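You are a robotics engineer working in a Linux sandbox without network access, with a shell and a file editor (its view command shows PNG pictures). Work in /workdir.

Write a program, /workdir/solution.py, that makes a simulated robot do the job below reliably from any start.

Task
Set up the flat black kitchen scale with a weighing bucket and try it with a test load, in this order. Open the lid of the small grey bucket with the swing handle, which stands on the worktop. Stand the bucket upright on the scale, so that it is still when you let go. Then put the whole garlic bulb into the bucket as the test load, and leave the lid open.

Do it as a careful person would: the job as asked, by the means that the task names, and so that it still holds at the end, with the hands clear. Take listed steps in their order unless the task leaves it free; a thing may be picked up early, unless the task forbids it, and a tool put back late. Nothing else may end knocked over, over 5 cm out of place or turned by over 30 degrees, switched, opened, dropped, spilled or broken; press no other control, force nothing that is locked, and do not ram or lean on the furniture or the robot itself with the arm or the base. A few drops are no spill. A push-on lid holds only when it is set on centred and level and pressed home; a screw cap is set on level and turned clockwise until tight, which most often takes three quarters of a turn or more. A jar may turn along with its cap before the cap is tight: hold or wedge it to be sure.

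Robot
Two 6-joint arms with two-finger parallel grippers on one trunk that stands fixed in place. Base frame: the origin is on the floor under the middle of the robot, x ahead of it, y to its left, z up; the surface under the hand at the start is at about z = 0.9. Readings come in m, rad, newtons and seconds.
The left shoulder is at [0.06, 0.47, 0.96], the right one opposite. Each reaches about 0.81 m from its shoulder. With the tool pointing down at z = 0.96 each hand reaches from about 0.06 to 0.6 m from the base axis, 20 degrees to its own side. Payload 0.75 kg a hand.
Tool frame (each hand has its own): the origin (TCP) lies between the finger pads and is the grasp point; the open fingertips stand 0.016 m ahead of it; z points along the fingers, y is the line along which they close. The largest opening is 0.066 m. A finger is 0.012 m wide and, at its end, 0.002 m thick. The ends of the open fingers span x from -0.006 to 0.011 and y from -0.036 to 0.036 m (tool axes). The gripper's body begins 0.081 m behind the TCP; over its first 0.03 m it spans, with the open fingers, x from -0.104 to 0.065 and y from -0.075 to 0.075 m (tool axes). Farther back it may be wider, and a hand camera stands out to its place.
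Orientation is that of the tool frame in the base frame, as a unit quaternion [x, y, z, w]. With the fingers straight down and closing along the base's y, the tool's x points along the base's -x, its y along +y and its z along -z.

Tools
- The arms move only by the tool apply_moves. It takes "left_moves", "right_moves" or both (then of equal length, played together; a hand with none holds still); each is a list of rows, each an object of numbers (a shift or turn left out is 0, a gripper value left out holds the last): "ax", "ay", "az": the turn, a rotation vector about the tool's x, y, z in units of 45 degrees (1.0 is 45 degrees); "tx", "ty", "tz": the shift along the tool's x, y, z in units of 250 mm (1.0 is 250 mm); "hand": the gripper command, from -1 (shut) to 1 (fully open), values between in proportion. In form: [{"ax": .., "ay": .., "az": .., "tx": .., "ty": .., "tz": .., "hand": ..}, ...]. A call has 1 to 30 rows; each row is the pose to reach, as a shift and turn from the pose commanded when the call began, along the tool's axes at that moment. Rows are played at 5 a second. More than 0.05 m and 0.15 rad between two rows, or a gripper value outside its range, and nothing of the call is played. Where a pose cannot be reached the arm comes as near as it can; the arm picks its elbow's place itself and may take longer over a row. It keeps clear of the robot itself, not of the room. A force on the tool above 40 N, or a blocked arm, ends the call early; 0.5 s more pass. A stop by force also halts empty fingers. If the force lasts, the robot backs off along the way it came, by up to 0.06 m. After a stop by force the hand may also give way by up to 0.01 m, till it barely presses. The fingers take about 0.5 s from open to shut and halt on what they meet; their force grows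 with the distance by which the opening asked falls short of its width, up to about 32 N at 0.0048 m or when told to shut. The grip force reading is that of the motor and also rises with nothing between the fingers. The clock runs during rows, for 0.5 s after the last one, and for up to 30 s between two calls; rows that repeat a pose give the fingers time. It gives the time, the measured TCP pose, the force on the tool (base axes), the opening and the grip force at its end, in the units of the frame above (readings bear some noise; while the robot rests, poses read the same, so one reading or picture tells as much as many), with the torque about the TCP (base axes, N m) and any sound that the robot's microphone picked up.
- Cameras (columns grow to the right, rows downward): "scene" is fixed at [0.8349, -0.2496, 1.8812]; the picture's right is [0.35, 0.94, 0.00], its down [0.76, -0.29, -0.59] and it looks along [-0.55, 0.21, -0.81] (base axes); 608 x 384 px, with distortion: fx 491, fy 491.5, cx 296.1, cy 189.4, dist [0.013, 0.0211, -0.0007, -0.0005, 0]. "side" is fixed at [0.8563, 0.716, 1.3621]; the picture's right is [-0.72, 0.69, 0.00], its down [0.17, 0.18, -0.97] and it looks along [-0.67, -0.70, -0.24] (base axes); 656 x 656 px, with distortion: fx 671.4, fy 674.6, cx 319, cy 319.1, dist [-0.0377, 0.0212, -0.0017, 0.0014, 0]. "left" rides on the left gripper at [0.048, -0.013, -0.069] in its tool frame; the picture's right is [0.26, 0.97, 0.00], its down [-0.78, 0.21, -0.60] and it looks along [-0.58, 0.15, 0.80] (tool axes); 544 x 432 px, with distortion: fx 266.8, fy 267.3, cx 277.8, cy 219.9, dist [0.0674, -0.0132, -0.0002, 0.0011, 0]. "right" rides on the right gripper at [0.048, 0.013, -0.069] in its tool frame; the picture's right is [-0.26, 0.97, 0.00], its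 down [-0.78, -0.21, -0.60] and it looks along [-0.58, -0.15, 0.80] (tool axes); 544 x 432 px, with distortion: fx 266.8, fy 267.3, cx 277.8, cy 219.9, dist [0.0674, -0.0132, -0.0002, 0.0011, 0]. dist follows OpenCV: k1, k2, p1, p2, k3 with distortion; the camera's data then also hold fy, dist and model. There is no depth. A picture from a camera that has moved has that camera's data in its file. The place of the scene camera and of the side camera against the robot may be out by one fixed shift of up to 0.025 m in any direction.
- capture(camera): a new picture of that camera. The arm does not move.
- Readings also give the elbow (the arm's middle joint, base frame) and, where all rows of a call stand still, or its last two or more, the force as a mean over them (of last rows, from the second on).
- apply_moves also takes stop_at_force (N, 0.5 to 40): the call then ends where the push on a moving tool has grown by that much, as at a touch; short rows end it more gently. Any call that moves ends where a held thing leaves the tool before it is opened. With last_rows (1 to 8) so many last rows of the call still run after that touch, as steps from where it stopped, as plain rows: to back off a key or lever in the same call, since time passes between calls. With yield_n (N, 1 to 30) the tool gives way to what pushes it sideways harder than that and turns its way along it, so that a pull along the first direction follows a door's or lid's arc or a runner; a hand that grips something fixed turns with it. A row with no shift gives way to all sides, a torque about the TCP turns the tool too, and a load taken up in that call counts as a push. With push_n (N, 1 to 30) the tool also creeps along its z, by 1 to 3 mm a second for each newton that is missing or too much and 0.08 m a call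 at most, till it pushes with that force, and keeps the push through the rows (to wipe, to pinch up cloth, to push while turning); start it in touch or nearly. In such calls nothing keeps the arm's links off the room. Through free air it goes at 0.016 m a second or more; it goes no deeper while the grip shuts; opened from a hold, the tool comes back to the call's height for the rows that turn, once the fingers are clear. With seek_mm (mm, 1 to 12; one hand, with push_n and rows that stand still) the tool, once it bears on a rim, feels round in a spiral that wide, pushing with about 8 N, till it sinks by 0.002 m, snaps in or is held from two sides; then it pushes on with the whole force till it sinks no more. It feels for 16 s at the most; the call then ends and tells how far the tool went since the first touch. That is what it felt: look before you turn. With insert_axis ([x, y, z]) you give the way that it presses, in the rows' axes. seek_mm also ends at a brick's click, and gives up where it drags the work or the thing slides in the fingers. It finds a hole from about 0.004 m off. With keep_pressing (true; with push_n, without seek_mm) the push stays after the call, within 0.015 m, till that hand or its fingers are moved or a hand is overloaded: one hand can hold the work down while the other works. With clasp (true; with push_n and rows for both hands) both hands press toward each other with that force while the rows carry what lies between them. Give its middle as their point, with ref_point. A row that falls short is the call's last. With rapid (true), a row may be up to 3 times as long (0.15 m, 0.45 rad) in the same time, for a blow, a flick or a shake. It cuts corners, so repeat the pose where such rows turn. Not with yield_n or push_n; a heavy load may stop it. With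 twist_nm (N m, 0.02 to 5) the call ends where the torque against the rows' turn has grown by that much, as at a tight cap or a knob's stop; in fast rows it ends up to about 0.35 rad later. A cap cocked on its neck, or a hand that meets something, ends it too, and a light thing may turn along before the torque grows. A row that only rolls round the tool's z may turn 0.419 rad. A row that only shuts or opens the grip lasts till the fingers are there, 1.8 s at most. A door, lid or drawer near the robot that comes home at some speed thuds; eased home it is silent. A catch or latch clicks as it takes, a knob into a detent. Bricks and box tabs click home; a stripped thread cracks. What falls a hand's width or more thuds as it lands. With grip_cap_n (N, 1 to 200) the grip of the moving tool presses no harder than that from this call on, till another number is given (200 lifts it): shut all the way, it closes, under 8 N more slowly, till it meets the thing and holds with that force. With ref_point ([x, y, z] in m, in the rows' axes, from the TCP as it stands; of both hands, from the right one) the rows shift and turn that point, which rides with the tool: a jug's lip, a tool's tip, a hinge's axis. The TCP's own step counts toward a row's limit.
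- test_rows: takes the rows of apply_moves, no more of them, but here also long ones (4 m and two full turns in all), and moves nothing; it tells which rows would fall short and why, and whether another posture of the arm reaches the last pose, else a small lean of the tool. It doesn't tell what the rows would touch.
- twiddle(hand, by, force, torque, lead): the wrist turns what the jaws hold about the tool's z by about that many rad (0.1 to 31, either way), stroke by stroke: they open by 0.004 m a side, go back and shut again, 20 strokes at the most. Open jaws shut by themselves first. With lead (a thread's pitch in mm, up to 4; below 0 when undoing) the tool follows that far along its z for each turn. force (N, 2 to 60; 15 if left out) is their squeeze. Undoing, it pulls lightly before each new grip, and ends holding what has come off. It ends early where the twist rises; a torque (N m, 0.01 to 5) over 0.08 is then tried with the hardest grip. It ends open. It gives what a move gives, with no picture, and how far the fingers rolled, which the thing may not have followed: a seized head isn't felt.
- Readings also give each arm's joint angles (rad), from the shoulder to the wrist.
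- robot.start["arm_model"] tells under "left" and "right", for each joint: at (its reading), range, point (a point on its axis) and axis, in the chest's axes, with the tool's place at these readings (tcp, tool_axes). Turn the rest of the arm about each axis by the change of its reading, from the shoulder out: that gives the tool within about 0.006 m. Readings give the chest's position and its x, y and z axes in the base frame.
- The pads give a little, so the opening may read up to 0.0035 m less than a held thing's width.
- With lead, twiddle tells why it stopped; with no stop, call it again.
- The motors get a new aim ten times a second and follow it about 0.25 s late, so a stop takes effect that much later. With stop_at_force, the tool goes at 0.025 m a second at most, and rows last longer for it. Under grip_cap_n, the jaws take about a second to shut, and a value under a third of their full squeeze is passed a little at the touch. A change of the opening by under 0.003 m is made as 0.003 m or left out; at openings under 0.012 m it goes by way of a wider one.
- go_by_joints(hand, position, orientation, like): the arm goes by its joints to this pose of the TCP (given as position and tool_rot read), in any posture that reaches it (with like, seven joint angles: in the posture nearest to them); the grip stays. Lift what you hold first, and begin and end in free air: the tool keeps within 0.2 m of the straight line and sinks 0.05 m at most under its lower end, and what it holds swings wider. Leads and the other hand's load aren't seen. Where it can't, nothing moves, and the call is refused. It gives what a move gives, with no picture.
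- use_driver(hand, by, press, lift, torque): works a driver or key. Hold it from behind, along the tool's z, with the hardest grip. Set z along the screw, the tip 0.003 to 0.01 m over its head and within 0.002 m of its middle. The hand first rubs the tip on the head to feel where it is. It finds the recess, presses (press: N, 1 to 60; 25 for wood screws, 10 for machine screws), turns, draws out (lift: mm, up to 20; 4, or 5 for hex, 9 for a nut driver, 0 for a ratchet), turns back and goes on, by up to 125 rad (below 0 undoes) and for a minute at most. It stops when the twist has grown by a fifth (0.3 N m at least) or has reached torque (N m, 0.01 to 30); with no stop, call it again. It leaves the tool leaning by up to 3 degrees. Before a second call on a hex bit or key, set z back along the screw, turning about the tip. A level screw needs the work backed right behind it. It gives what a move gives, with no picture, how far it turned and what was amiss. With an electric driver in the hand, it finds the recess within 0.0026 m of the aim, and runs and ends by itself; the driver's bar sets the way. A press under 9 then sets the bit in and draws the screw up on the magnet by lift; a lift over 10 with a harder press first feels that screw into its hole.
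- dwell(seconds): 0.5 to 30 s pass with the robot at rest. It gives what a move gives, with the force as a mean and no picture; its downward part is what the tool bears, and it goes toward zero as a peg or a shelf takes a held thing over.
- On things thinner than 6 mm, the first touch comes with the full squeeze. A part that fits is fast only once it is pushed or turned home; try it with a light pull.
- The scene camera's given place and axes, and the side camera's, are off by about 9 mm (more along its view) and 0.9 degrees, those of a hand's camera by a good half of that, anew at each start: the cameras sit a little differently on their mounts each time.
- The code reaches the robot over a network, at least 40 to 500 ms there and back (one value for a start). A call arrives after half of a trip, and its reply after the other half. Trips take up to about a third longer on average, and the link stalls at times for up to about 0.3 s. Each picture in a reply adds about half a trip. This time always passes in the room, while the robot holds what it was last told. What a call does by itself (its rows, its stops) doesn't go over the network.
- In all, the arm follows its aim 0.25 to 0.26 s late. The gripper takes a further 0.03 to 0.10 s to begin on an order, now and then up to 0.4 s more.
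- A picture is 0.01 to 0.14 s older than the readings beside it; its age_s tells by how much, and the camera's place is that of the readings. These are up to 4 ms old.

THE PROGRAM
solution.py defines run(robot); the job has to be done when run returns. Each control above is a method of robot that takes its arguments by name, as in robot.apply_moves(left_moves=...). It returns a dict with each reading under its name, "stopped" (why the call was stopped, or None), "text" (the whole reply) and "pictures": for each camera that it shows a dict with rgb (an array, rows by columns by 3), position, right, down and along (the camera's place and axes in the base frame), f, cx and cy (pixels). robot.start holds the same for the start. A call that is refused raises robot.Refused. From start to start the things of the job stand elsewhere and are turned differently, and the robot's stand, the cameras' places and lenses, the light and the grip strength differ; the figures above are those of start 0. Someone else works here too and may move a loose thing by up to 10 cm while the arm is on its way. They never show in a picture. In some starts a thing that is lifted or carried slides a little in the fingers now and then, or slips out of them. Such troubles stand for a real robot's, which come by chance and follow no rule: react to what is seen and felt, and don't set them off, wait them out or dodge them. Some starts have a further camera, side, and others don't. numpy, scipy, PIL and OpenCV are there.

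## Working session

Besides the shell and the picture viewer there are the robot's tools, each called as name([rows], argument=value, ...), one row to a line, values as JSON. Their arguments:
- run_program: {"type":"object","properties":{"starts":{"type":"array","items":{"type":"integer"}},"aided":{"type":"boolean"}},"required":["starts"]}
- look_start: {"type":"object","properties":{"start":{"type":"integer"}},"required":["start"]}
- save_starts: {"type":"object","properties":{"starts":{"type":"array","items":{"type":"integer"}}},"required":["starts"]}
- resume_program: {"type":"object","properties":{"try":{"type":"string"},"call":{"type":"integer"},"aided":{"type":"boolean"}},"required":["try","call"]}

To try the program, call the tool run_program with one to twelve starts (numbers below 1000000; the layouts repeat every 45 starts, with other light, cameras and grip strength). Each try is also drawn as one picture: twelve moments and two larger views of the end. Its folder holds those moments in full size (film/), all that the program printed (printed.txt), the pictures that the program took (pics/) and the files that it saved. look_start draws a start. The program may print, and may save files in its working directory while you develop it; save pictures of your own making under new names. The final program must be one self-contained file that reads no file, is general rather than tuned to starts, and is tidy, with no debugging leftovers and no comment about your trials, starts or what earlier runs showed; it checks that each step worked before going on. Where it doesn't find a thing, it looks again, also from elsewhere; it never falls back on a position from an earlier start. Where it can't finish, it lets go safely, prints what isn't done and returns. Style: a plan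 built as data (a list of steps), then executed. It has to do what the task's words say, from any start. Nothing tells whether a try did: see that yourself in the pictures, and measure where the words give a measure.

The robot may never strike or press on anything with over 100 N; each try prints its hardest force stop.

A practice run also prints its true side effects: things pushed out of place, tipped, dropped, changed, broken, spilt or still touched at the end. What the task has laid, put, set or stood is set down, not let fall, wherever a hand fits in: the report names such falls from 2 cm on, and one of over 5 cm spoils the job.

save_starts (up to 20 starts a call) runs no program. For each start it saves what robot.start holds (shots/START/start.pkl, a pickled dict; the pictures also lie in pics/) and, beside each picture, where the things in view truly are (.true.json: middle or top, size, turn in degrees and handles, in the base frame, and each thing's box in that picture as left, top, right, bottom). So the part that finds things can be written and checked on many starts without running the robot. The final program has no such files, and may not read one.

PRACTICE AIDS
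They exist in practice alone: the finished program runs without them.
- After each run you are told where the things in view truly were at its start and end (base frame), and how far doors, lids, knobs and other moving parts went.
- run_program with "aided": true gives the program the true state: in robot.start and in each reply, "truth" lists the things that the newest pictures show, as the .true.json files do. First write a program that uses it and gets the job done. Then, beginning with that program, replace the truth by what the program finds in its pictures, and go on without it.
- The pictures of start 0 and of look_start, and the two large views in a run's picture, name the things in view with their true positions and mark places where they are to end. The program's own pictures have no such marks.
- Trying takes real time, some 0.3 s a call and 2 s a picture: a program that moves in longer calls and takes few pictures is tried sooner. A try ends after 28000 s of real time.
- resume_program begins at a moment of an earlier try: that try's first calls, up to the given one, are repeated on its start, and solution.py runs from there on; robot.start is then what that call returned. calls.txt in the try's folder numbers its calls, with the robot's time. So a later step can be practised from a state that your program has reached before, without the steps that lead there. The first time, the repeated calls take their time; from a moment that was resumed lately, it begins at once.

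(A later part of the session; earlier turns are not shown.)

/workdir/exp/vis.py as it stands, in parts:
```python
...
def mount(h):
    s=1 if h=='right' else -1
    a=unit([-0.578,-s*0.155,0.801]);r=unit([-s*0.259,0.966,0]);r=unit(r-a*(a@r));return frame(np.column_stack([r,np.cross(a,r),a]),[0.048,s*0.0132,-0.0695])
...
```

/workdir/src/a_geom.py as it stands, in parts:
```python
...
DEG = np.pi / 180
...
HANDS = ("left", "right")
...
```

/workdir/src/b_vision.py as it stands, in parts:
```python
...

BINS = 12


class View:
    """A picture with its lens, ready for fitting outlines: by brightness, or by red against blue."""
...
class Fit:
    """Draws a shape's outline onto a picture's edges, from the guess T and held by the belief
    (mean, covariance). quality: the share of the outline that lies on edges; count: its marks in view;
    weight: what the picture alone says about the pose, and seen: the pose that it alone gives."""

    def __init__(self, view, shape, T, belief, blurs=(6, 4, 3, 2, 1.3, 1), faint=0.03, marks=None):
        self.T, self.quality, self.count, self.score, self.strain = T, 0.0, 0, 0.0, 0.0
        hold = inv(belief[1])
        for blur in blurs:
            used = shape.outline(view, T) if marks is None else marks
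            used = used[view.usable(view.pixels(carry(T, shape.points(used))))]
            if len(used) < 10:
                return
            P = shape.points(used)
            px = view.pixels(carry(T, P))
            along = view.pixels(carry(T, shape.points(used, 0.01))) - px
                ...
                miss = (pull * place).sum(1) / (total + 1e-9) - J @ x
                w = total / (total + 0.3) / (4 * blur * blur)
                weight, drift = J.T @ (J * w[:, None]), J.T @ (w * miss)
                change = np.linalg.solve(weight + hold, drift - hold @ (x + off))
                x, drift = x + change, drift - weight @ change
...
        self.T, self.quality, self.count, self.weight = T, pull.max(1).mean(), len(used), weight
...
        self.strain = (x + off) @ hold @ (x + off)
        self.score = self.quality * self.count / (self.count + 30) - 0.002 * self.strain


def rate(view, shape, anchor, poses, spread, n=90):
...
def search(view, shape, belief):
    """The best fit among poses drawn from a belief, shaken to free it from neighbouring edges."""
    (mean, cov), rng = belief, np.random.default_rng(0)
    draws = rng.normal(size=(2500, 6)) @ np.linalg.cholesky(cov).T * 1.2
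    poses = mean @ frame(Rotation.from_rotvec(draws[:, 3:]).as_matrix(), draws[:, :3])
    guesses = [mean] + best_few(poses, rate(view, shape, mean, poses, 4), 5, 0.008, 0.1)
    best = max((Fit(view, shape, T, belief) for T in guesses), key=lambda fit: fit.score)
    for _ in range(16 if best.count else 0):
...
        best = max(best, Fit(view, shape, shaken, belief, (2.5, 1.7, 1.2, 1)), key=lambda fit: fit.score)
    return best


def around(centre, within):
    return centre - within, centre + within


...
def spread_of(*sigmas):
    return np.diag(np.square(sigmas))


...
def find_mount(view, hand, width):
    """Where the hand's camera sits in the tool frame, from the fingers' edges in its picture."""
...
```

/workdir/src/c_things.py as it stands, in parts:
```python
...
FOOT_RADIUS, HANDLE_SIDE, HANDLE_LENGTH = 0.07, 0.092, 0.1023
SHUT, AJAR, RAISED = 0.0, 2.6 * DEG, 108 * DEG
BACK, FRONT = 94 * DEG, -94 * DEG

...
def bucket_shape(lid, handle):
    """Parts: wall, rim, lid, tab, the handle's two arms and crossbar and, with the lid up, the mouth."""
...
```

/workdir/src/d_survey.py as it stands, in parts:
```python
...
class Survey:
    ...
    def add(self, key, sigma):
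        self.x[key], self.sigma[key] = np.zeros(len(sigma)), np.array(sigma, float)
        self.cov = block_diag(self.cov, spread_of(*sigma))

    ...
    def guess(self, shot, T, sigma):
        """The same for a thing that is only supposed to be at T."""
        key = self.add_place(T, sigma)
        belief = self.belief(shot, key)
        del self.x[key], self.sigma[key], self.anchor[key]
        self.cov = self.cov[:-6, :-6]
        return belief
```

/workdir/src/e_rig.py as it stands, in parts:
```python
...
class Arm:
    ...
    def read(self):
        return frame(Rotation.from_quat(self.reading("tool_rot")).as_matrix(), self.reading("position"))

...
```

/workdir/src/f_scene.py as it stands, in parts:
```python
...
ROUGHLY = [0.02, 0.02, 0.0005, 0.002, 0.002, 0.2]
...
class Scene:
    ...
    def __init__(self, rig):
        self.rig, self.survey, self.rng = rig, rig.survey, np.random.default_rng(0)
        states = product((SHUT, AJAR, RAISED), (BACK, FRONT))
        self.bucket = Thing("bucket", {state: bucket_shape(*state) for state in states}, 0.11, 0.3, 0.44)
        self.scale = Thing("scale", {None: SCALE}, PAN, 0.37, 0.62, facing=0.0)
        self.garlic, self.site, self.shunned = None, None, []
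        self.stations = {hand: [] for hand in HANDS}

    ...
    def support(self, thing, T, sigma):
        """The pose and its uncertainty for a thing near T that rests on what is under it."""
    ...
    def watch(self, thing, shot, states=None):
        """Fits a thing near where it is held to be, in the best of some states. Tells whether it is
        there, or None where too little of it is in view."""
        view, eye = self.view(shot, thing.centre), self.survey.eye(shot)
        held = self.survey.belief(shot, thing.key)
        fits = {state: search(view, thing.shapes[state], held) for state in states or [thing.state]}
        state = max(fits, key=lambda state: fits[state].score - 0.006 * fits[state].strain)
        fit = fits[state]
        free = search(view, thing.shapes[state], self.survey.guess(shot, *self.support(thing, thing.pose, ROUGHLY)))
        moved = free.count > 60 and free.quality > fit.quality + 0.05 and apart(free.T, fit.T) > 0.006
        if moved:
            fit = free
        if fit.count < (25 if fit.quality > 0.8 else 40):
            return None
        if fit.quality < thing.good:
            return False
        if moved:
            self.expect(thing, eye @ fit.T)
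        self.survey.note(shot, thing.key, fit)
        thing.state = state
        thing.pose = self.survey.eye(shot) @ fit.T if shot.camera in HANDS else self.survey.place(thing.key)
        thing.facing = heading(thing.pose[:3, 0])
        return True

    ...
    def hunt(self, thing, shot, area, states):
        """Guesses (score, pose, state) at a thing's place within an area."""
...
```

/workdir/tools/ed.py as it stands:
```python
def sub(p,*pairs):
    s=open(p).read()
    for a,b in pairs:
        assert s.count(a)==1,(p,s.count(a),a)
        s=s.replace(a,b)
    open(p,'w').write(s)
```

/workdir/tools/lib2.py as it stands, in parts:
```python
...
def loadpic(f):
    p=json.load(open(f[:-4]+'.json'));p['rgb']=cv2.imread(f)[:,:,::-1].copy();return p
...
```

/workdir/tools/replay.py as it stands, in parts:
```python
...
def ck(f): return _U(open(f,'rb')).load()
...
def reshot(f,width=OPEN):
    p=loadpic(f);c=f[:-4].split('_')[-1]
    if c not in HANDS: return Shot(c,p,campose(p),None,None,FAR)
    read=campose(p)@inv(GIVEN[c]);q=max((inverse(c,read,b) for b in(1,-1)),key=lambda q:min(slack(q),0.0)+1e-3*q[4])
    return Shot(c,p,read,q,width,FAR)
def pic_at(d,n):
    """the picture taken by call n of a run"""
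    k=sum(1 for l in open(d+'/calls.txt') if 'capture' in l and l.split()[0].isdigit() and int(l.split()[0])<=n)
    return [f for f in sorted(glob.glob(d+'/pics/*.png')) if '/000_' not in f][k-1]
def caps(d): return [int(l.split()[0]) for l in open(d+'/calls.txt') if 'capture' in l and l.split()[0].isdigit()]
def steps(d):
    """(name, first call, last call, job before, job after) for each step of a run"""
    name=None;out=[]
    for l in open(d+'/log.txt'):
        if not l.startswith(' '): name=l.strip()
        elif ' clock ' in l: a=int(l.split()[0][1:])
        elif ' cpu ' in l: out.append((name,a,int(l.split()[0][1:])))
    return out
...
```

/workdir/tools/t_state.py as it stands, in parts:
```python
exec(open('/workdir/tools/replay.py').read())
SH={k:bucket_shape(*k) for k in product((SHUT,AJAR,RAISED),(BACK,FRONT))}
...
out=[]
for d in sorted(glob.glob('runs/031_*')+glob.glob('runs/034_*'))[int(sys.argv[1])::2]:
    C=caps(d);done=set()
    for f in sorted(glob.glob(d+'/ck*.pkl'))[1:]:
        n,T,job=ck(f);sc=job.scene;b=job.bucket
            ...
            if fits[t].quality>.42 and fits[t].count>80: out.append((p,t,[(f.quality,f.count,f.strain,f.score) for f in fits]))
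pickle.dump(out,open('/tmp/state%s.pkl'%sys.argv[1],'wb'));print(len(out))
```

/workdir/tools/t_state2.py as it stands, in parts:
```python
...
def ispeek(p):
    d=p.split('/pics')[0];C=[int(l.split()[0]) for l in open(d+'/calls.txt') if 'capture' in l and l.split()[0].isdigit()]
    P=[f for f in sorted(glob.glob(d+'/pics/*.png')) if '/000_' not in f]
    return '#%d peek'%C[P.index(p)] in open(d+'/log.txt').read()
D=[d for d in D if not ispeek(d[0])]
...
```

View /workdir/view/a.png

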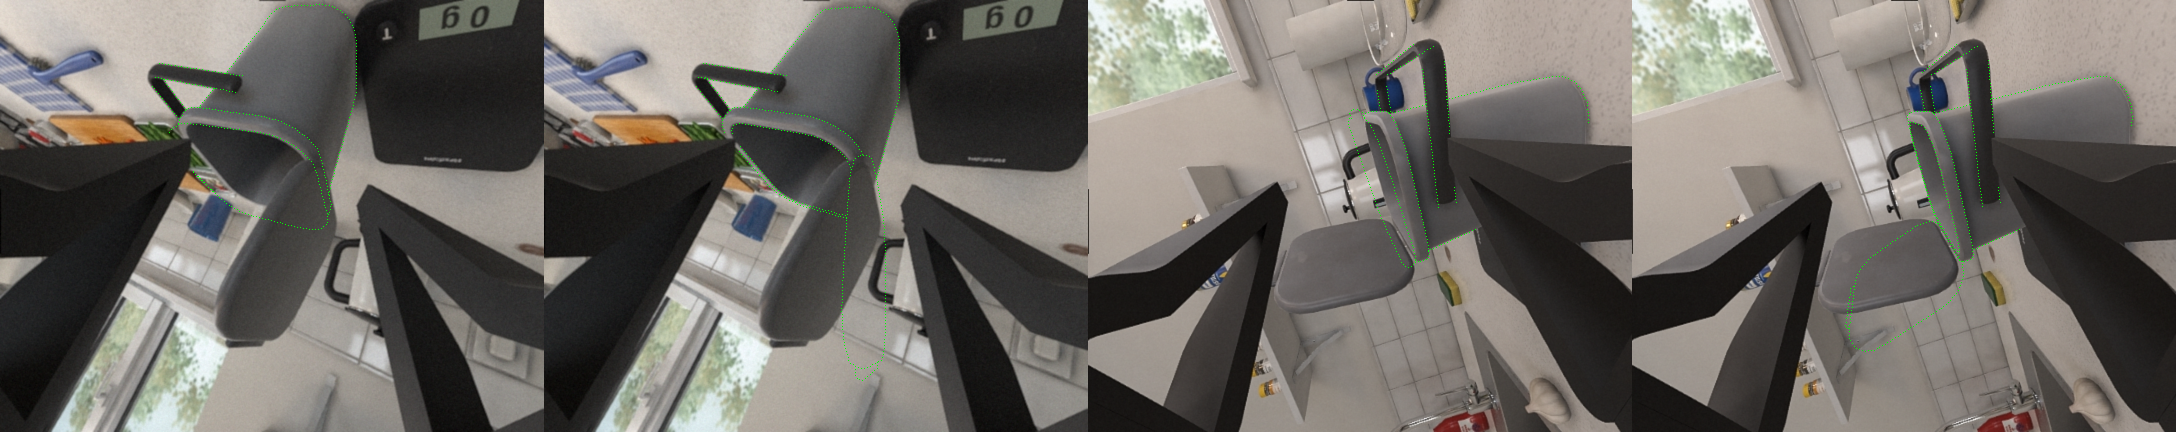

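```bash
cd /workdir && python3 - <<'E'
exec(open('tools/ed.py').read())
sub('src/b_vision.py',
('''    weight: what the picture alone says about the pose, and seen: the pose that it alone gives."""
''','''    weight: what the picture alone says about the pose, and seen: the pose that it alone gives;
    evidence: how much of the picture it explains, to compare unlike shapes by."""
'''),
('''        self.T, self.quality, self.count, self.score, self.strain = T, 0.0, 0, 0.0, 0.0
''','''        self.T, self.quality, self.count, self.score, self.evidence = T, 0.0, 0, 0.0, 0.0
'''),
('''        self.strain = (x + off) @ hold @ (x + off)
        self.score = self.quality * self.count / (self.count + 30) - 0.002 * self.strain
''','''        strain = (x + off) @ hold @ (x + off)
        self.score = self.quality * self.count / (self.count + 30) - 0.002 * strain
        self.evidence = (self.quality - 0.35) * self.count - 2 * strain
'''),
('BINS = 12\n','BINS = 12\nFINELY = (2.5, 1.7, 1.2, 1)\n'),
('shaken, belief, (2.5, 1.7, 1.2, 1))','shaken, belief, FINELY)'))
sub('src/c_things.py',
('SHUT, AJAR, RAISED = 0.0, 2.6 * DEG, 108 * DEG\n','SHUT, AJAR, PART_WAY, RAISED = 0.0, 2.6 * DEG, np.arange(30, 101, 2) * DEG, 108 * DEG\n'))
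sub('src/f_scene.py',
('product((SHUT, AJAR, RAISED), (BACK, FRONT))','product((SHUT, AJAR, *PART_WAY, RAISED), (BACK, FRONT))'),
('''        """Fits a thing near where it is held to be, in the best of some states. Tells whether it is
        there, or None where too little of it is in view."""''','''        """Fits a thing near where it is held to be, in the best of some states; a lid that may be ajar or
        raised may also stand part way. Tells whether it is there, or None where too little is in view."""'''),
('''        state = max(fits, key=lambda state: fits[state].score - 0.006 * fits[state].strain)
''','''        if (AJAR, FRONT) in fits and (RAISED, FRONT) in fits:
            T = max(fits.values(), key=lambda fit: fit.evidence).T
            fits |= {(lid, FRONT): Fit(view, thing.shapes[lid, FRONT], T, held, FINELY) for lid in PART_WAY}
        state = max(fits, key=lambda state: fits[state].evidence)
'''))
E
cat > tools/t_state3.py <<'E'
exec(open('/workdir/tools/replay.py').read())
SH={k:bucket_shape(*k) for k in product((SHUT,AJAR,*PART_WAY,RAISED),(FRONT,))}
ST=[(SHUT,FRONT),(AJAR,FRONT),(RAISED,FRONT)]
out=[]
for d in sorted(glob.glob('runs/031_*')+glob.glob('runs/034_*'))[int(sys.argv[1])::2]:
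    C=caps(d);done=set();log=open(d+'/log.txt').read()
    for f in sorted(glob.glob(d+'/ck*.pkl'))[1:]:
        n,T,job=ck(f);sc=job.scene;b=job.bucket
        if b.key is None or b.state[1]!=FRONT: continue
        b.shapes=SH
        for c in [c for c in C if c<=n][-1:]+[c for c in C if c>n][:1]:
            p=pic_at(d,c)
            if c in done or p[:-4].split('_')[-1] not in HANDS or '#%d peek'%c in log: continue
            done.add(c);s=reshot(p);view=sc.view(s,b.centre);bel=sc.survey.guess(s,*sc.support(b,b.pose,ROUGHLY))
            fits=[search(view,SH[k],bel) for k in ST];t=ST.index(b.state);T=max(fits,key=lambda f:f.evidence).T
            fits+=[Fit(view,SH[a,FRONT],T,bel,FINELY) for a in PART_WAY]
            if fits[t].quality>.42 and fits[t].count>80: out.append((p,t,[(f.quality,f.count,f.evidence) for f in fits]))
pickle.dump(out,open('/tmp/state%s.pkl'%sys.argv[1],'wb'));print(len(out))
E
cat > /tmp/t44.py <<'E'
exec(open('/workdir/tools/replay.py').read())
SH={k:bucket_shape(*k) for k in product((SHUT,AJAR,*PART_WAY,RAISED),(FRONT,))}
ST=[(SHUT,FRONT),(AJAR,FRONT),(RAISED,FRONT)]
n,T,job=ck(sorted(glob.glob('runs/034_start77/ck*.pkl'))[0]);sc=job.scene;b=job.bucket;P='runs/036_start44/pics/'
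for h in HANDS: sc.survey.mount[h]=find_mount(View(loadpic(P+'000_%s.png'%h)),h,.066)
for f in('182_left','185_right','197_right','201_right','211_right'):
    s=reshot(P+f+'.png');g=sc.hunt(b,s,around(np.array([.52,-.02]),.14),[ST[2]])[0]
    view=sc.view(s);bel=sc.survey.guess(s,*sc.support(b,g[1],ROUGHLY));f0=search(view,SH[ST[2]],bel);bel=(f0.T,spread_of(.02,.02,.003,.01,.01,.2))
    fits=[search(view,SH[k],bel) for k in ST];T=max(fits,key=lambda f:f.evidence).T;t=time.time()
    print(f,[round(f.evidence) for f in fits],[round(Fit(view,SH[a,FRONT],T,bel,FINELY).evidence) for a in PART_WAY][::2],'%.1fs'%(time.time()-t))
E
export OMP_NUM_THREADS=1; python3 /tmp/t44.py; time (python3 tools/t_state3.py 0 & python3 tools/t_state3.py 1; wait)
python3 - <<'E'
import pickle,numpy as np
D=pickle.load(open('/tmp/state0.pkl','rb'))+pickle.load(open('/tmp/state1.pkl','rb'))
F=np.array([d[2] for d in D]);t=np.array([d[1] for d in D]);e=F[...,2]
for name,sel,own in(('down',t<2,e[:,:2].max(1)),('raised',t==2,e[:,2])):
    m=(e[:,3:].max(1)-own)[sel];o=np.argsort(-m)[:12]
    print(name,sel.sum(),'partway beats by',np.round(m[o]),'at',30+2*e[sel][o,3:].argmax(1),'med',np.median(m))
print('raised-down',np.sort((e[:,2]-e[:,:2].max(1))[t==2])[:8].round(),np.sort((e[:,2]-e[:,:2].max(1))[t<2])[-8:].round())
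E
```

```text
182_left [45, 54, 55] [50, 50, 56, 58, 52, 41, 54, 53, 63, 70, 69, 69, 74, 115, 72, 67, 61, 58] 0.5s
185_right [47, 38, 69] [80, 77, 77, 80, 83, 79, 81, 82, 80, 81, 80, 84, 89, 116, 80, 67, 69, 72] 0.6s
197_right [46, 63, 81] [73, 77, 80, 78, 77, 78, 82, 79, 82, 84, 89, 92, 93, 108, 89, 84, 87, 85] 0.6s
201_right [84, 79, 112] [111, 116, 117, 117, 121, 113, 117, 118, 134, 118, 125, 141, 142, 157, 142, 136, 127, 128] 0.6s
211_right [54, 61, 146] [68, 107, 99, 102, 101, 101, 105, 108, 110, 107, 107, 109, 112, 115, 116, 116, 121, 121] 0.5s
96
101
down 88 partway beats by [ 11.   6.   3.   0.   0.  -0. -11. -11. -13. -15. -16. -20.] at [ 94  92  98  92  94  92 100  88  94  74 100  98] med -51.44120347127986
raised 109 partway beats by [ 5.  4.  2.  2.  0. -0. -0. -0. -0. -1. -1. -2.] at [100 100 100  96  82  76  52  30  30  30 100 100] med -19.178160819890024
raised-down [ 9. 10. 11. 12. 15. 17. 18. 19.] [-19. -18. -17.  -9.  -8.  -7.  -7.   0.]
real	3m50.647s
user	7m27.810s
sys	0m5.257s
```

```bash
cd /workdir && ls && ls src && cat mk.sh && wc -l src/* solution.py && diff <(cat exp/final_036.py) solution.py && echo same
```

```text
__pycache__
exp
mk.sh
pics
runs
shots
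solution.py
src
src_027
src_034
src_old
start0
tools
view
a_geom.py
b_vision.py
c_things.py
d_survey.py
e_rig.py
f_scene.py
g_moves.py
h_job.py
#!/bin/bash
# usage: mk.sh [python lines appended]   (FINAL=1 for no dev wrapper)
cd /workdir
if [ -n "$FINAL" ]; then cat src/[a-h]_*.py > solution.py; else (cat src/[a-h]_*.py exp/dev.py; for l in "$@"; do if [ -f "$l" ]; then cat "$l"; else echo "$l"; fi; done) > solution.py; fi
python3 -m py_compile solution.py
   152 src/a_geom.py
   308 src/b_vision.py
    67 src/c_things.py
   105 src/d_survey.py
   292 src/e_rig.py
   335 src/f_scene.py
   154 src/g_moves.py
   452 src/h_job.py
  1859 solution.py
  3724 total
same
```

```bash
cd /workdir && cat src/a_geom.py src/b_vision.py
```

```text
"""Opens the small bucket's lid, stands the bucket on the kitchen scale and puts the garlic into it.

The things are found by fitting their outlines to the pictures, and the same fits tell how far the
arms are off their readings. The job itself is the list PLAN at the end: the first step whose result
isn't seen is carried out, again and again, till none is left.
"""

from collections import Counter, namedtuple
from contextlib import suppress
from functools import partial
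from itertools import islice, product

import cv2
import numpy as np
from numpy.linalg import inv, norm
from scipy.linalg import block_diag
from scipy.spatial import ConvexHull
from scipy.spatial.distance import cdist
from scipy.spatial.transform import Rotation

# ---------------------------------------------------------------- geometry

DEG = np.pi / 180


def unit(v):
    return np.asarray(v, float) / norm(v)


def wrap(angle):
    return (angle + np.pi) % (2 * np.pi) - np.pi


def about(axis, angle):
    """Rotation about the base's axis 0, 1 or 2 by one angle or an array of them."""
    i, j = (axis + 1) % 3, (axis + 2) % 3
    R, sine = np.zeros(np.shape(angle) + (3, 3)), np.sin(angle)
    R[..., i, i] = R[..., j, j] = np.cos(angle)
    R[..., axis, axis], R[..., j, i], R[..., i, j] = 1, sine, -sine
    return R


rx, ry, rz = (partial(about, axis) for axis in range(3))


def frame(R, p=(0, 0, 0)):
    T = np.zeros(np.broadcast_shapes(R.shape[:-2], np.shape(p)[:-1]) + (4, 4))
    T[..., :3, :3], T[..., :3, 3], T[..., 3, 3] = R, p, 1
    return T


def shift(*p):
    return frame(np.eye(3), p)


def carry(T, points):
    points = np.asarray(points, float)
    return points @ np.swapaxes(T[..., :3, :3], -1, -2) + (T[..., None, :3, 3] if points.ndim > 1 else T[..., :3, 3])


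def motion(x):
    """The frame of six numbers: a shift and a rotation vector."""
    return frame(cv2.Rodrigues(np.array(x[3:], float))[0], x[:3])


def twist(T):
    """The six numbers of a frame."""
    R = T[:3, :3]
    v = np.array([R[2, 1] - R[1, 2], R[0, 2] - R[2, 0], R[1, 0] - R[0, 1]]) / 2
    if np.trace(R) < 0:
        return np.r_[T[:3, 3], Rotation.from_matrix(R).as_rotvec()]
    return np.r_[T[:3, 3], v * np.arctan2(norm(v), (np.trace(R) - 1) / 2) / max(norm(v), 1e-12)]


def backed(T, by, up=0.0):
    return shift(0, 0, up) @ T @ shift(0, 0, -by)


def blend(A, B, t):
    return A @ motion(twist(inv(A) @ B) * t)


def standing(x, y, yaw, z):
    return frame(rz(yaw), np.stack(np.broadcast_arrays(x, y, z), -1))


def heading(v):
    return np.arctan2(v[..., 1], v[..., 0])


def lean(T):
    return np.arccos(np.clip(T[2, 2], -1, 1))


def apart(A, B):
    """How far the points within a hand's width of two frames lie from each other."""
    x = twist(inv(A) @ B)
    return norm(x[:3]) + 0.08 * norm(x[3:])


def tool(azimuth, tilt, roll=0.0):
    """Fingers leaning by tilt from straight down toward azimuth, rolled about their own axis."""
    return rz(azimuth) @ ry(np.pi - tilt) @ rz(roll)


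# ---------------------------------------------------------------- the arms' build

HANDS = ("left", "right")
SHOULDER = {"left": np.array([0.06, 0.47, 0.96]), "right": np.array([0.06, -0.47, 0.96])}
SENSE = {"left": -1, "right": 1}
UPPER_ARM, FOREARM, WRIST_TO_TCP, ELBOW_SET = 0.30585, 0.3, 0.1997, 0.196
LOW = np.array([-3.054, -1.815, 0.035, -3.054, -1.8326, -3.054])
HIGH = np.array([3.054, 1.2217, 3.1067, 3.054, 2.199, 3.054])
OPEN = 0.066


def links(hand, q):
    """Elbow, wrist and tool frame at one or many sets of joint angles."""
    s, q = SENSE[hand], np.moveaxis(q, -1, 0)
    R = rz(s * q[0])
    elbow = SHOULDER[hand] + UPPER_ARM * (R @ ry(q[1] + ELBOW_SET))[..., 2]
    R = R @ ry(q[1] + q[2])
    wrist = elbow + FOREARM * R[..., 2]
    R = R @ rz(s * q[3]) @ ry(q[4]) @ rz(s * q[5])
    return elbow, wrist, frame(R, wrist + WRIST_TO_TCP * R[..., 2])


def forward(hand, q):
    return links(hand, q)[2]


def inverse(hand, T, bent):
    """Joint angles for one or many tool frames, with the wrist bent to the side given by the sign of
    bent. Out of reach, the elbow comes out overstretched."""
    R = T[..., :3, :3]
    x, y, z = np.moveaxis(T[..., :3, 3] - WRIST_TO_TCP * R[..., 2] - SHOULDER[hand], -1, 0)
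    bend = (x * x + y * y + z * z - UPPER_ARM ** 2 - FOREARM ** 2) / (2 * UPPER_ARM * FOREARM)
    bend, swivel = np.arccos(np.clip(bend, -1, 1)) - np.maximum(bend - 1, 0), np.arctan2(y, x)
    rise = np.arctan2(np.hypot(x, y), z) - np.arctan2(FOREARM * np.sin(bend), UPPER_ARM + FOREARM * np.cos(bend))
    a, b, c, d = np.cos(swivel), np.sin(swivel), np.cos(rise + bend), np.sin(rise + bend)
    forearm = np.stack([a * c, b * c, -d, -b, a, 0 * a, a * d, b * d, c], -1).reshape(R.shape)
    M, s, g = forearm @ R, SENSE[hand], np.copysign(1, bent)
    wrist = [s * np.arctan2(g * M[..., 1, 2], g * M[..., 0, 2]), g * np.arccos(np.clip(M[..., 2, 2], -1, 1)),
             s * np.arctan2(g * M[..., 2, 1], -g * M[..., 2, 0])]
    return np.stack([s * swivel, rise - ELBOW_SET, bend + ELBOW_SET, *wrist], -1)


def slack(q, bend=0.45):
    """How far the joints are from their limits, the elbow from its least bend and the wrist from straight (rad)."""
    limits = np.minimum(q - LOW, HIGH - q).min(-1)
    return np.minimum(limits, np.minimum(q[..., 2] - bend, np.abs(q[..., 4]) - 0.1))


# ---------------------------------------------------------------- fitting outlines to pictures

BINS = 12
FINELY = (2.5, 1.7, 1.2, 1)


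class View:
    """A picture with its lens, ready for fitting outlines: by brightness, or by red against blue."""

    def __init__(self, picture, warmth=False):
        self.rgb = np.ascontiguousarray(picture["rgb"])
        self.focal = np.array([picture["f"], picture.get("fy", picture["f"])])
        self.centre = np.array([picture["cx"], picture["cy"]])
        self.dist = np.array(picture.get("dist", np.zeros(5)), float)
        self.tone = np.log(self.rgb.astype(np.float32).mean(2) + 25)
        if warmth:
            red, _, blue = np.log(cv2.GaussianBlur(self.rgb.astype(np.float32), (0, 0), 1) + 10).transpose(2, 0, 1)
            self.tone = red - blue
        self.soft = cv2.GaussianBlur(self.tone, (0, 0), 0.7)
        self.free = np.ones(self.tone.shape, np.uint8)
        self.maps = {}

    def pixels(self, P):
        xy = np.clip(P[..., :2] / np.maximum(P[..., 2:], 0.005), -1.6, 1.6)
        x, y = xy[..., 0], xy[..., 1]
        r = x * x + y * y
        k1, k2, p1, p2, k3 = self.dist
        g = 1 + r * (k1 + r * (k2 + r * k3))
        bent = [x * g + 2 * p1 * x * y + p2 * (r + 2 * x * x), y * g + p1 * (r + 2 * y * y) + 2 * p2 * x * y]
        return np.stack(bent, -1) * self.focal + self.centre

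    def cell(self, px):
        rows, cols = self.tone.shape
        i = np.round(px).astype(int)
        return np.clip(i[..., 1], 0, rows - 1), np.clip(i[..., 0], 0, cols - 1)

    def usable(self, px, border=3):
        last = np.array(self.tone.shape[::-1]) - 1
        return ((px > border) & (px < last - border)).all(-1) & (self.free[self.cell(px)] > 0)

    def cover(self, P):
        """Leaves out what the convex body with the corners P (camera frame) hides."""
        hull = cv2.convexHull((P[:, :2] / np.maximum(P[:, 2:], 0.004)).astype(np.float32))[:, 0]
        rim = np.vstack([np.linspace(a, b, 30) for a, b in zip(hull, np.roll(hull, -1, 0))])
        rim = np.round(self.pixels(np.c_[rim, np.ones(len(rim))])).astype(np.int32)
        cv2.fillPoly(self.free, [rim], 0)
        cv2.polylines(self.free, [rim], True, 0, 8)

    def cover_ball(self, centre, radius):
        if centre[2] > radius and norm(centre[:2]) < 1.6 * centre[2]:
            u, v = np.round(self.pixels(centre)).astype(int).tolist()
            cv2.circle(self.free, (u, v), int(self.focal[0] * radius * norm(centre) / centre[2] ** 2) + 2, 0, -1)

    def edges_across(self, px, normal, span, sign, faint):
        """Places and strengths of the edges that each normal crosses within span pixels."""
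        d = np.arange(-span - 1, span + 1.01, 0.5)
        across = px[:, None] + d[None, :, None] * normal[:, None]
        beside = np.array([-1.5, 0, 1.5])[None, None, :, None] * (normal[:, ::-1] * [-1, 1])[:, None, None]
        at = (across[:, :, None] + beside).reshape(len(px), -1, 2).astype(np.float32)
        tone = cv2.remap(self.soft, at[..., 0], at[..., 1], cv2.INTER_LINEAR, borderMode=cv2.BORDER_REPLICATE)
        tone = tone.reshape(len(px), len(d), 3).mean(2)
        rise = (tone[:, 2:] - tone[:, :-2]) * self.usable(across[:, 1:-1], 1)
        rise = np.where(sign[:, None] == 0, np.abs(rise), np.maximum(rise * sign[:, None], 0))
        before, here, after = rise[:, :-2], rise[:, 1:-1], rise[:, 2:]
        peak = (here >= before) & (here > after)
        place = d[2:-2] + 0.25 * peak * (before - after) / np.minimum(before - 2 * here + after, -1e-9)
        return place, peak * here ** 2 / (here ** 2 + faint ** 2)

    def edge_maps(self, spread):
        """For each direction, how much an edge that runs that way stands out within spread pixels."""
        if spread not in self.maps:
            tone = cv2.GaussianBlur(self.tone, (0, 0), 1.1)
            gx, gy = cv2.Sobel(tone, -1, 1, 0) / 8, cv2.Sobel(tone, -1, 0, 1) / 8
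            power, way = gx * gx + gy * gy, np.arctan2(gy, gx)
            power = power / (power + 0.016 ** 2) * self.free
            disc = cv2.getStructuringElement(cv2.MORPH_ELLIPSE, (2 * spread + 1,) * 2)
            maps = [cv2.dilate(power * np.cos(way - np.pi * i / BINS) ** 12, disc) for i in range(BINS)]
            maps = np.array([cv2.GaussianBlur(m, (0, 0), 0.5 * spread + 0.3) for m in maps])
            self.maps[spread] = maps - 0.6 * maps.mean(0)
        return self.maps[spread]

    def plain(self):
        """How even and grey each place is, from 0 to 1."""
        if "plain" not in self.maps:
            colour = np.log(cv2.GaussianBlur(self.rgb, (0, 0), 1.5).astype(np.float32) + 15)
            colour -= colour.mean(2, keepdims=True)
            colour -= np.median(colour.reshape(-1, 3)[::7], axis=0)
            tone = cv2.GaussianBlur(self.tone, (0, 0), 1.3)
            rough = cv2.blur(np.hypot(cv2.Sobel(tone, -1, 1, 0), cv2.Sobel(tone, -1, 0, 1)) / 8, (3, 3))
            self.maps["plain"] = np.exp(-(rough / 0.03) ** 2 - (norm(colour, axis=2) / 0.2) ** 2)
        return self.maps["plain"]


def shrunk(picture, k):
    """The picture at k times its size."""
    rgb = cv2.resize(np.ascontiguousarray(picture["rgb"]), None, fx=k, fy=k, interpolation=cv2.INTER_AREA)
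    return dict(picture, rgb=rgb, f=k * picture["f"], fy=k * picture.get("fy", picture["f"]),
                cx=k * (picture["cx"] + 0.5) - 0.5, cy=k * (picture["cy"] + 0.5) - 0.5)


class Shape:
    """A thing as convex parts. sign: 1 for a part darker than what is around it, 0 for either way.
    shortest: shorter edges of the part are left out. faces: points on its plain grey faces."""

    def __init__(self, parts, sign=0, shortest=0.0, faces=None):
        self.parts, self.faces = parts, faces
        self.corners = np.vstack(parts)
        self.sign = np.broadcast_to(sign, len(parts))
        self.shortest = np.broadcast_to(shortest, len(parts))
        planes = [ConvexHull(part).equations for part in parts]
        self.planes = [p[np.unique(np.round(p, 3), axis=0, return_index=True)[1]] for p in planes]

    def points(self, marks, ahead=0.0):
        """Marks are rows of: first corner, second corner, share of the way between them, part."""
        a, b = self.corners[marks[:, 0].astype(int)], self.corners[marks[:, 1].astype(int)]
        return a + (b - a) * (marks[:, 2:3] + ahead)

    def hides(self, part, eye, P, inset=0.0007):
        planes = self.planes[part]
        slope = (P - eye) @ planes[:, :3].T
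        t = -(planes[:, :3] @ eye + planes[:, 3] + inset) / np.where(np.abs(slope) < 1e-9, 1e-9, slope)
        return np.where(slope < 0, t, 0).max(1) < np.minimum(np.where(slope >= 0, t, 1).min(1), 1)

    def outline(self, view, T, gap=5):
        """Marks along the parts' outlines that no other part hides; T is the thing in the camera frame."""
        marks, first = [np.zeros((0, 4))], 0
        for k, part in enumerate(self.parts):
            P = carry(T, part)
            if P[:, 2].min() > 0.008:
                xy = (P[:, :2] / P[:, 2:]).astype(np.float32)
                hull = cv2.convexHull(xy, returnPoints=False)[:, 0]
                hull = np.r_[hull, hull[0]]
                length = np.r_[0, np.cumsum(norm(np.diff(xy[hull], axis=0), axis=1))] * view.focal[0]
                at = np.arange(gap / 2, min(length[-1], 4000), gap)
                j = np.searchsorted(length, at) - 1
                a, b, share = hull[j], hull[j + 1], (at - length[j]) / (length[j + 1] - length[j])
                share = share * P[a, 2] / (share * P[a, 2] + (1 - share) * P[b, 2])
                long = norm(part[a] - part[b], axis=1) >= self.shortest[k]
                marks.append(np.c_[a + first, b + first, share, np.full(len(j), k)][long])
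            first += len(part)
        marks, eye = np.vstack(marks), inv(T)[:3, 3]
        for k in range(len(self.parts)):
            marks = marks[~self.hides(k, eye, self.points(marks)) | (marks[:, 3] == k)]
        return marks


class Fit:
    """Draws a shape's outline onto a picture's edges, from the guess T and held by the belief
    (mean, covariance). quality: the share of the outline that lies on edges; count: its marks in view;
    weight: what the picture alone says about the pose, and seen: the pose that it alone gives;
    evidence: how much of the picture it explains, to compare unlike shapes by."""

    def __init__(self, view, shape, T, belief, blurs=(6, 4, 3, 2, 1.3, 1), faint=0.03, marks=None):
        self.T, self.quality, self.count, self.score, self.evidence = T, 0.0, 0, 0.0, 0.0
        hold = inv(belief[1])
        for blur in blurs:
            used = shape.outline(view, T) if marks is None else marks
            used = used[view.usable(view.pixels(carry(T, shape.points(used))))]
            if len(used) < 10:
                return
            P = shape.points(used)
            px = view.pixels(carry(T, P))
            along = view.pixels(carry(T, shape.points(used, 0.01))) - px
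            normal = along[:, ::-1] * [1, -1] / (norm(along, axis=1, keepdims=True) + 1e-12)
            sign = shape.sign[used[:, 3].astype(int)]
            place, strength = view.edges_across(px, normal, np.ceil(2.5 * blur + 1), sign, faint)
            moved = np.array([view.pixels(carry(T @ motion(e * 1e-5), P)) for e in np.eye(6)])
            J = ((moved - px) * normal).sum(2).T / 1e-5
            x, off = np.zeros(6), twist(inv(belief[0]) @ T)
            for _ in range(6):
                pull = strength * np.exp(-0.5 * ((place - (J @ x)[:, None]) / blur) ** 2)
                total = pull.sum(1)
                miss = (pull * place).sum(1) / (total + 1e-9) - J @ x
                w = total / (total + 0.3) / (4 * blur * blur)
                weight, drift = J.T @ (J * w[:, None]), J.T @ (w * miss)
                change = np.linalg.solve(weight + hold, drift - hold @ (x + off))
                x, drift = x + change, drift - weight @ change
            T = T @ motion(x)
        self.T, self.quality, self.count, self.weight = T, pull.max(1).mean(), len(used), weight
        self.seen = T @ motion(np.linalg.solve(weight + np.diag([1e3] * 3 + [30] * 3), drift))
        strain = (x + off) @ hold @ (x + off)
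        self.score = self.quality * self.count / (self.count + 30) - 0.002 * strain
        self.evidence = (self.quality - 0.35) * self.count - 2 * strain


def rate(view, shape, anchor, poses, spread, n=90):
    """How well the outline that the shape has at anchor lies on edges at each of many like poses."""
    marks = shape.outline(view, anchor, gap=2)
    if len(marks) < 10:
        return np.zeros(len(poses))
    marks = marks[np.linspace(0, len(marks) - 1, n).astype(int)]
    P = np.vstack([shape.points(marks), shape.points(marks, 0.02)])
    if shape.faces is not None:
        eye = inv(anchor)[:3, 3]
        hidden = np.any([shape.hides(k, eye, shape.faces, 0.002) for k in range(len(shape.parts))], 0)
        P = np.vstack([P, shape.faces[~hidden]])
    px = view.pixels(carry(poses, P))
    rim, along, faces = px[:, :n], px[:, n:2 * n] - px[:, :n], px[:, 2 * n:]
    way = np.round((np.arctan2(along[..., 1], along[..., 0]) / np.pi + 0.5) * BINS).astype(int) % BINS
    ok = view.usable(rim)
    score = (view.edge_maps(spread)[(way, *view.cell(rim))] * ok).sum(1) / (0.7 * ok.sum(1) + 0.3 * n)
    ok = view.usable(faces)
    return score * ((view.plain()[view.cell(faces)] * ok).sum(1) + 1) / (ok.sum(1) + 2)


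def best_few(poses, scores, keep, distance, turn):
    best = []
    for T in poses[np.argsort(-scores)[:2000]]:
        if len(best) < keep and all(norm(T[:3, 3] - B[:3, 3]) > distance or norm(T[:3, 0] - B[:3, 0]) > turn
                                    for B in best):
            best.append(T)
    return best


def search(view, shape, belief):
    """The best fit among poses drawn from a belief, shaken to free it from neighbouring edges."""
    (mean, cov), rng = belief, np.random.default_rng(0)
    draws = rng.normal(size=(2500, 6)) @ np.linalg.cholesky(cov).T * 1.2
    poses = mean @ frame(Rotation.from_rotvec(draws[:, 3:]).as_matrix(), draws[:, :3])
    guesses = [mean] + best_few(poses, rate(view, shape, mean, poses, 4), 5, 0.008, 0.1)
    best = max((Fit(view, shape, T, belief) for T in guesses), key=lambda fit: fit.score)
    for _ in range(16 if best.count else 0):
        shaken = best.T @ motion(np.linalg.cholesky(inv(best.weight / 70 + inv(cov))) @ rng.normal(size=6))
        best = max(best, Fit(view, shape, shaken, belief, FINELY), key=lambda fit: fit.score)
    return best


def around(centre, within):
    return centre - within, centre + within


def grid(area, gap):
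    """Places (x, y) that fill an area, given by its lowest and highest corner."""
    axes = [np.arange(a + d / 2, b, d) for a, b, d in zip(*area, np.broadcast_to(gap, 2))]
    return np.stack(np.meshgrid(*axes), -1).reshape(-1, 2)


def sweep(view, eye, shape, area, z, keep=10):
    """Poses in the camera frame at which a thing might stand within an area, at height z."""
    into, poses, scores = inv(eye), [np.zeros((0, 4, 4))], [np.zeros(0)]
    size = np.subtract(area[1], area[0])
    tile = size / np.ceil(size / 0.21)
    for centre in grid(area, tile):
        middle = carry(into, [*centre, z])
        if middle[2] < 0.1 or np.abs(middle[:2]).max() > middle[2] + tile.max():
            continue
        gap = max(0.008, 5 * norm(middle) / view.focal[0])
        spread = int(np.clip(round(0.55 * gap * view.focal[0] / norm(middle)), 3, 6))
        for yaw in np.arange(0, 360, 15) * DEG:
            poses.append(into @ standing(*grid(around(centre, tile / 2), gap).T, yaw, z))
            scores.append(rate(view, shape, into @ standing(*centre, yaw, z), poses[-1], spread))
    return best_few(np.vstack(poses), np.concatenate(scores), keep, 0.025, 0.5)


def warm_spots(view, eye, places, radius):
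    """For each place, how clearly a ball of that radius is a little warmer in colour than its surroundings."""
    P = carry(inv(eye), places)
    across = np.cross(P, [0, 1, 0])
    sides = np.stack([across, np.cross(P, across)], 1)
    sides /= norm(sides, axis=2, keepdims=True)
    round_ = np.exp(2j * np.pi * np.arange(16) / 16)

    def warmth(*sizes):
        offsets = np.concatenate([size * radius * round_ for size in sizes])
        px = view.pixels(P[:, None] + np.c_[offsets.real, offsets.imag] @ sides)
        ok = view.usable(px) & (P[:, 2:] > 0.03)
        values = np.sort(np.where(ok, view.soft[view.cell(px)], 9), axis=1)
        return ok.mean(1), [values[np.arange(len(P)), (share * ok.sum(1)).astype(int)] for share in (0.2, 0.5, 0.8)]

    (shown, inner), (ringed, outer) = warmth(0.3, 0.7), warmth(1.3, 1.7)
    contrast, mottle = inner[1] - outer[1], inner[2] - inner[0] + outer[2] - outer[0]
    clear = (inner[0] - outer[2]) / (mottle + 0.05)
    return np.where((shown > 0.8) & (ringed > 0.5) & (contrast < 0.25), clear, -1)


def spread_of(*sigmas):
    return np.diag(np.square(sigmas))


# ---------------------------------------------------------------- the fingers in their camera

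FINGER = np.array([[-0.0207, 0.0053, -0.04], [-0.0013, 0, 0.0155], [0.0085, 0, 0.0155],
                   [0.0085, 0.002, 0.0155], [0.0203, 0.0243, -0.04]])
FINGER_ROOT = np.array([[-0.021, 0.004, -0.045], [0.025, 0.004, -0.045], [0.023, 0.012, -0.03],
                        [0.025, 0.03, -0.045], [-0.026, 0.007, -0.06], [-0.021, 0.03, -0.06]])
FINGER_MARKS = np.array([[5 * k + i, 5 * k + i + 1, share, k] for k in (0, 1)
                         for i, shares in ((0, np.linspace(0, 0.95, 24)), (1, np.linspace(0.2, 0.8, 8)),
                                           (3, np.linspace(0.03, 0.7, 24))) for share in shares])


def both_fingers(corners, width):
    one = corners + [0, width / 2, 0]
    return [one, one * [1, -1, 1]]


def find_mount(view, hand, width):
    """Where the hand's camera sits in the tool frame, from the fingers' edges in its picture."""
    s = SENSE[hand]
    along, right = unit([-0.578, -s * 0.155, 0.801]), unit([-s * 0.259, 0.966, 0])
    right = unit(right - along * (along @ right))
    drawn = frame(np.column_stack([right, np.cross(along, right), along]), [0.047, s * 0.0132, -0.0695])
    fingers = Shape([carry(inv(drawn), f) for f in both_fingers(FINGER, width)], sign=[1, -1])
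    loose = spread_of(0.004, 0.004, 0.008, 0.007, 0.007, 0.007)
    fits = [Fit(view, fingers, shift(0, 0, z), (shift(0, 0, z), loose), (20, 14, 10, 7, 5, 3, 2, 1.3, 1),
                0.12, FINGER_MARKS) for z in (0, -0.008, 0.008)]
    return drawn @ inv(max(fits, key=lambda fit: fit.quality).T)
```

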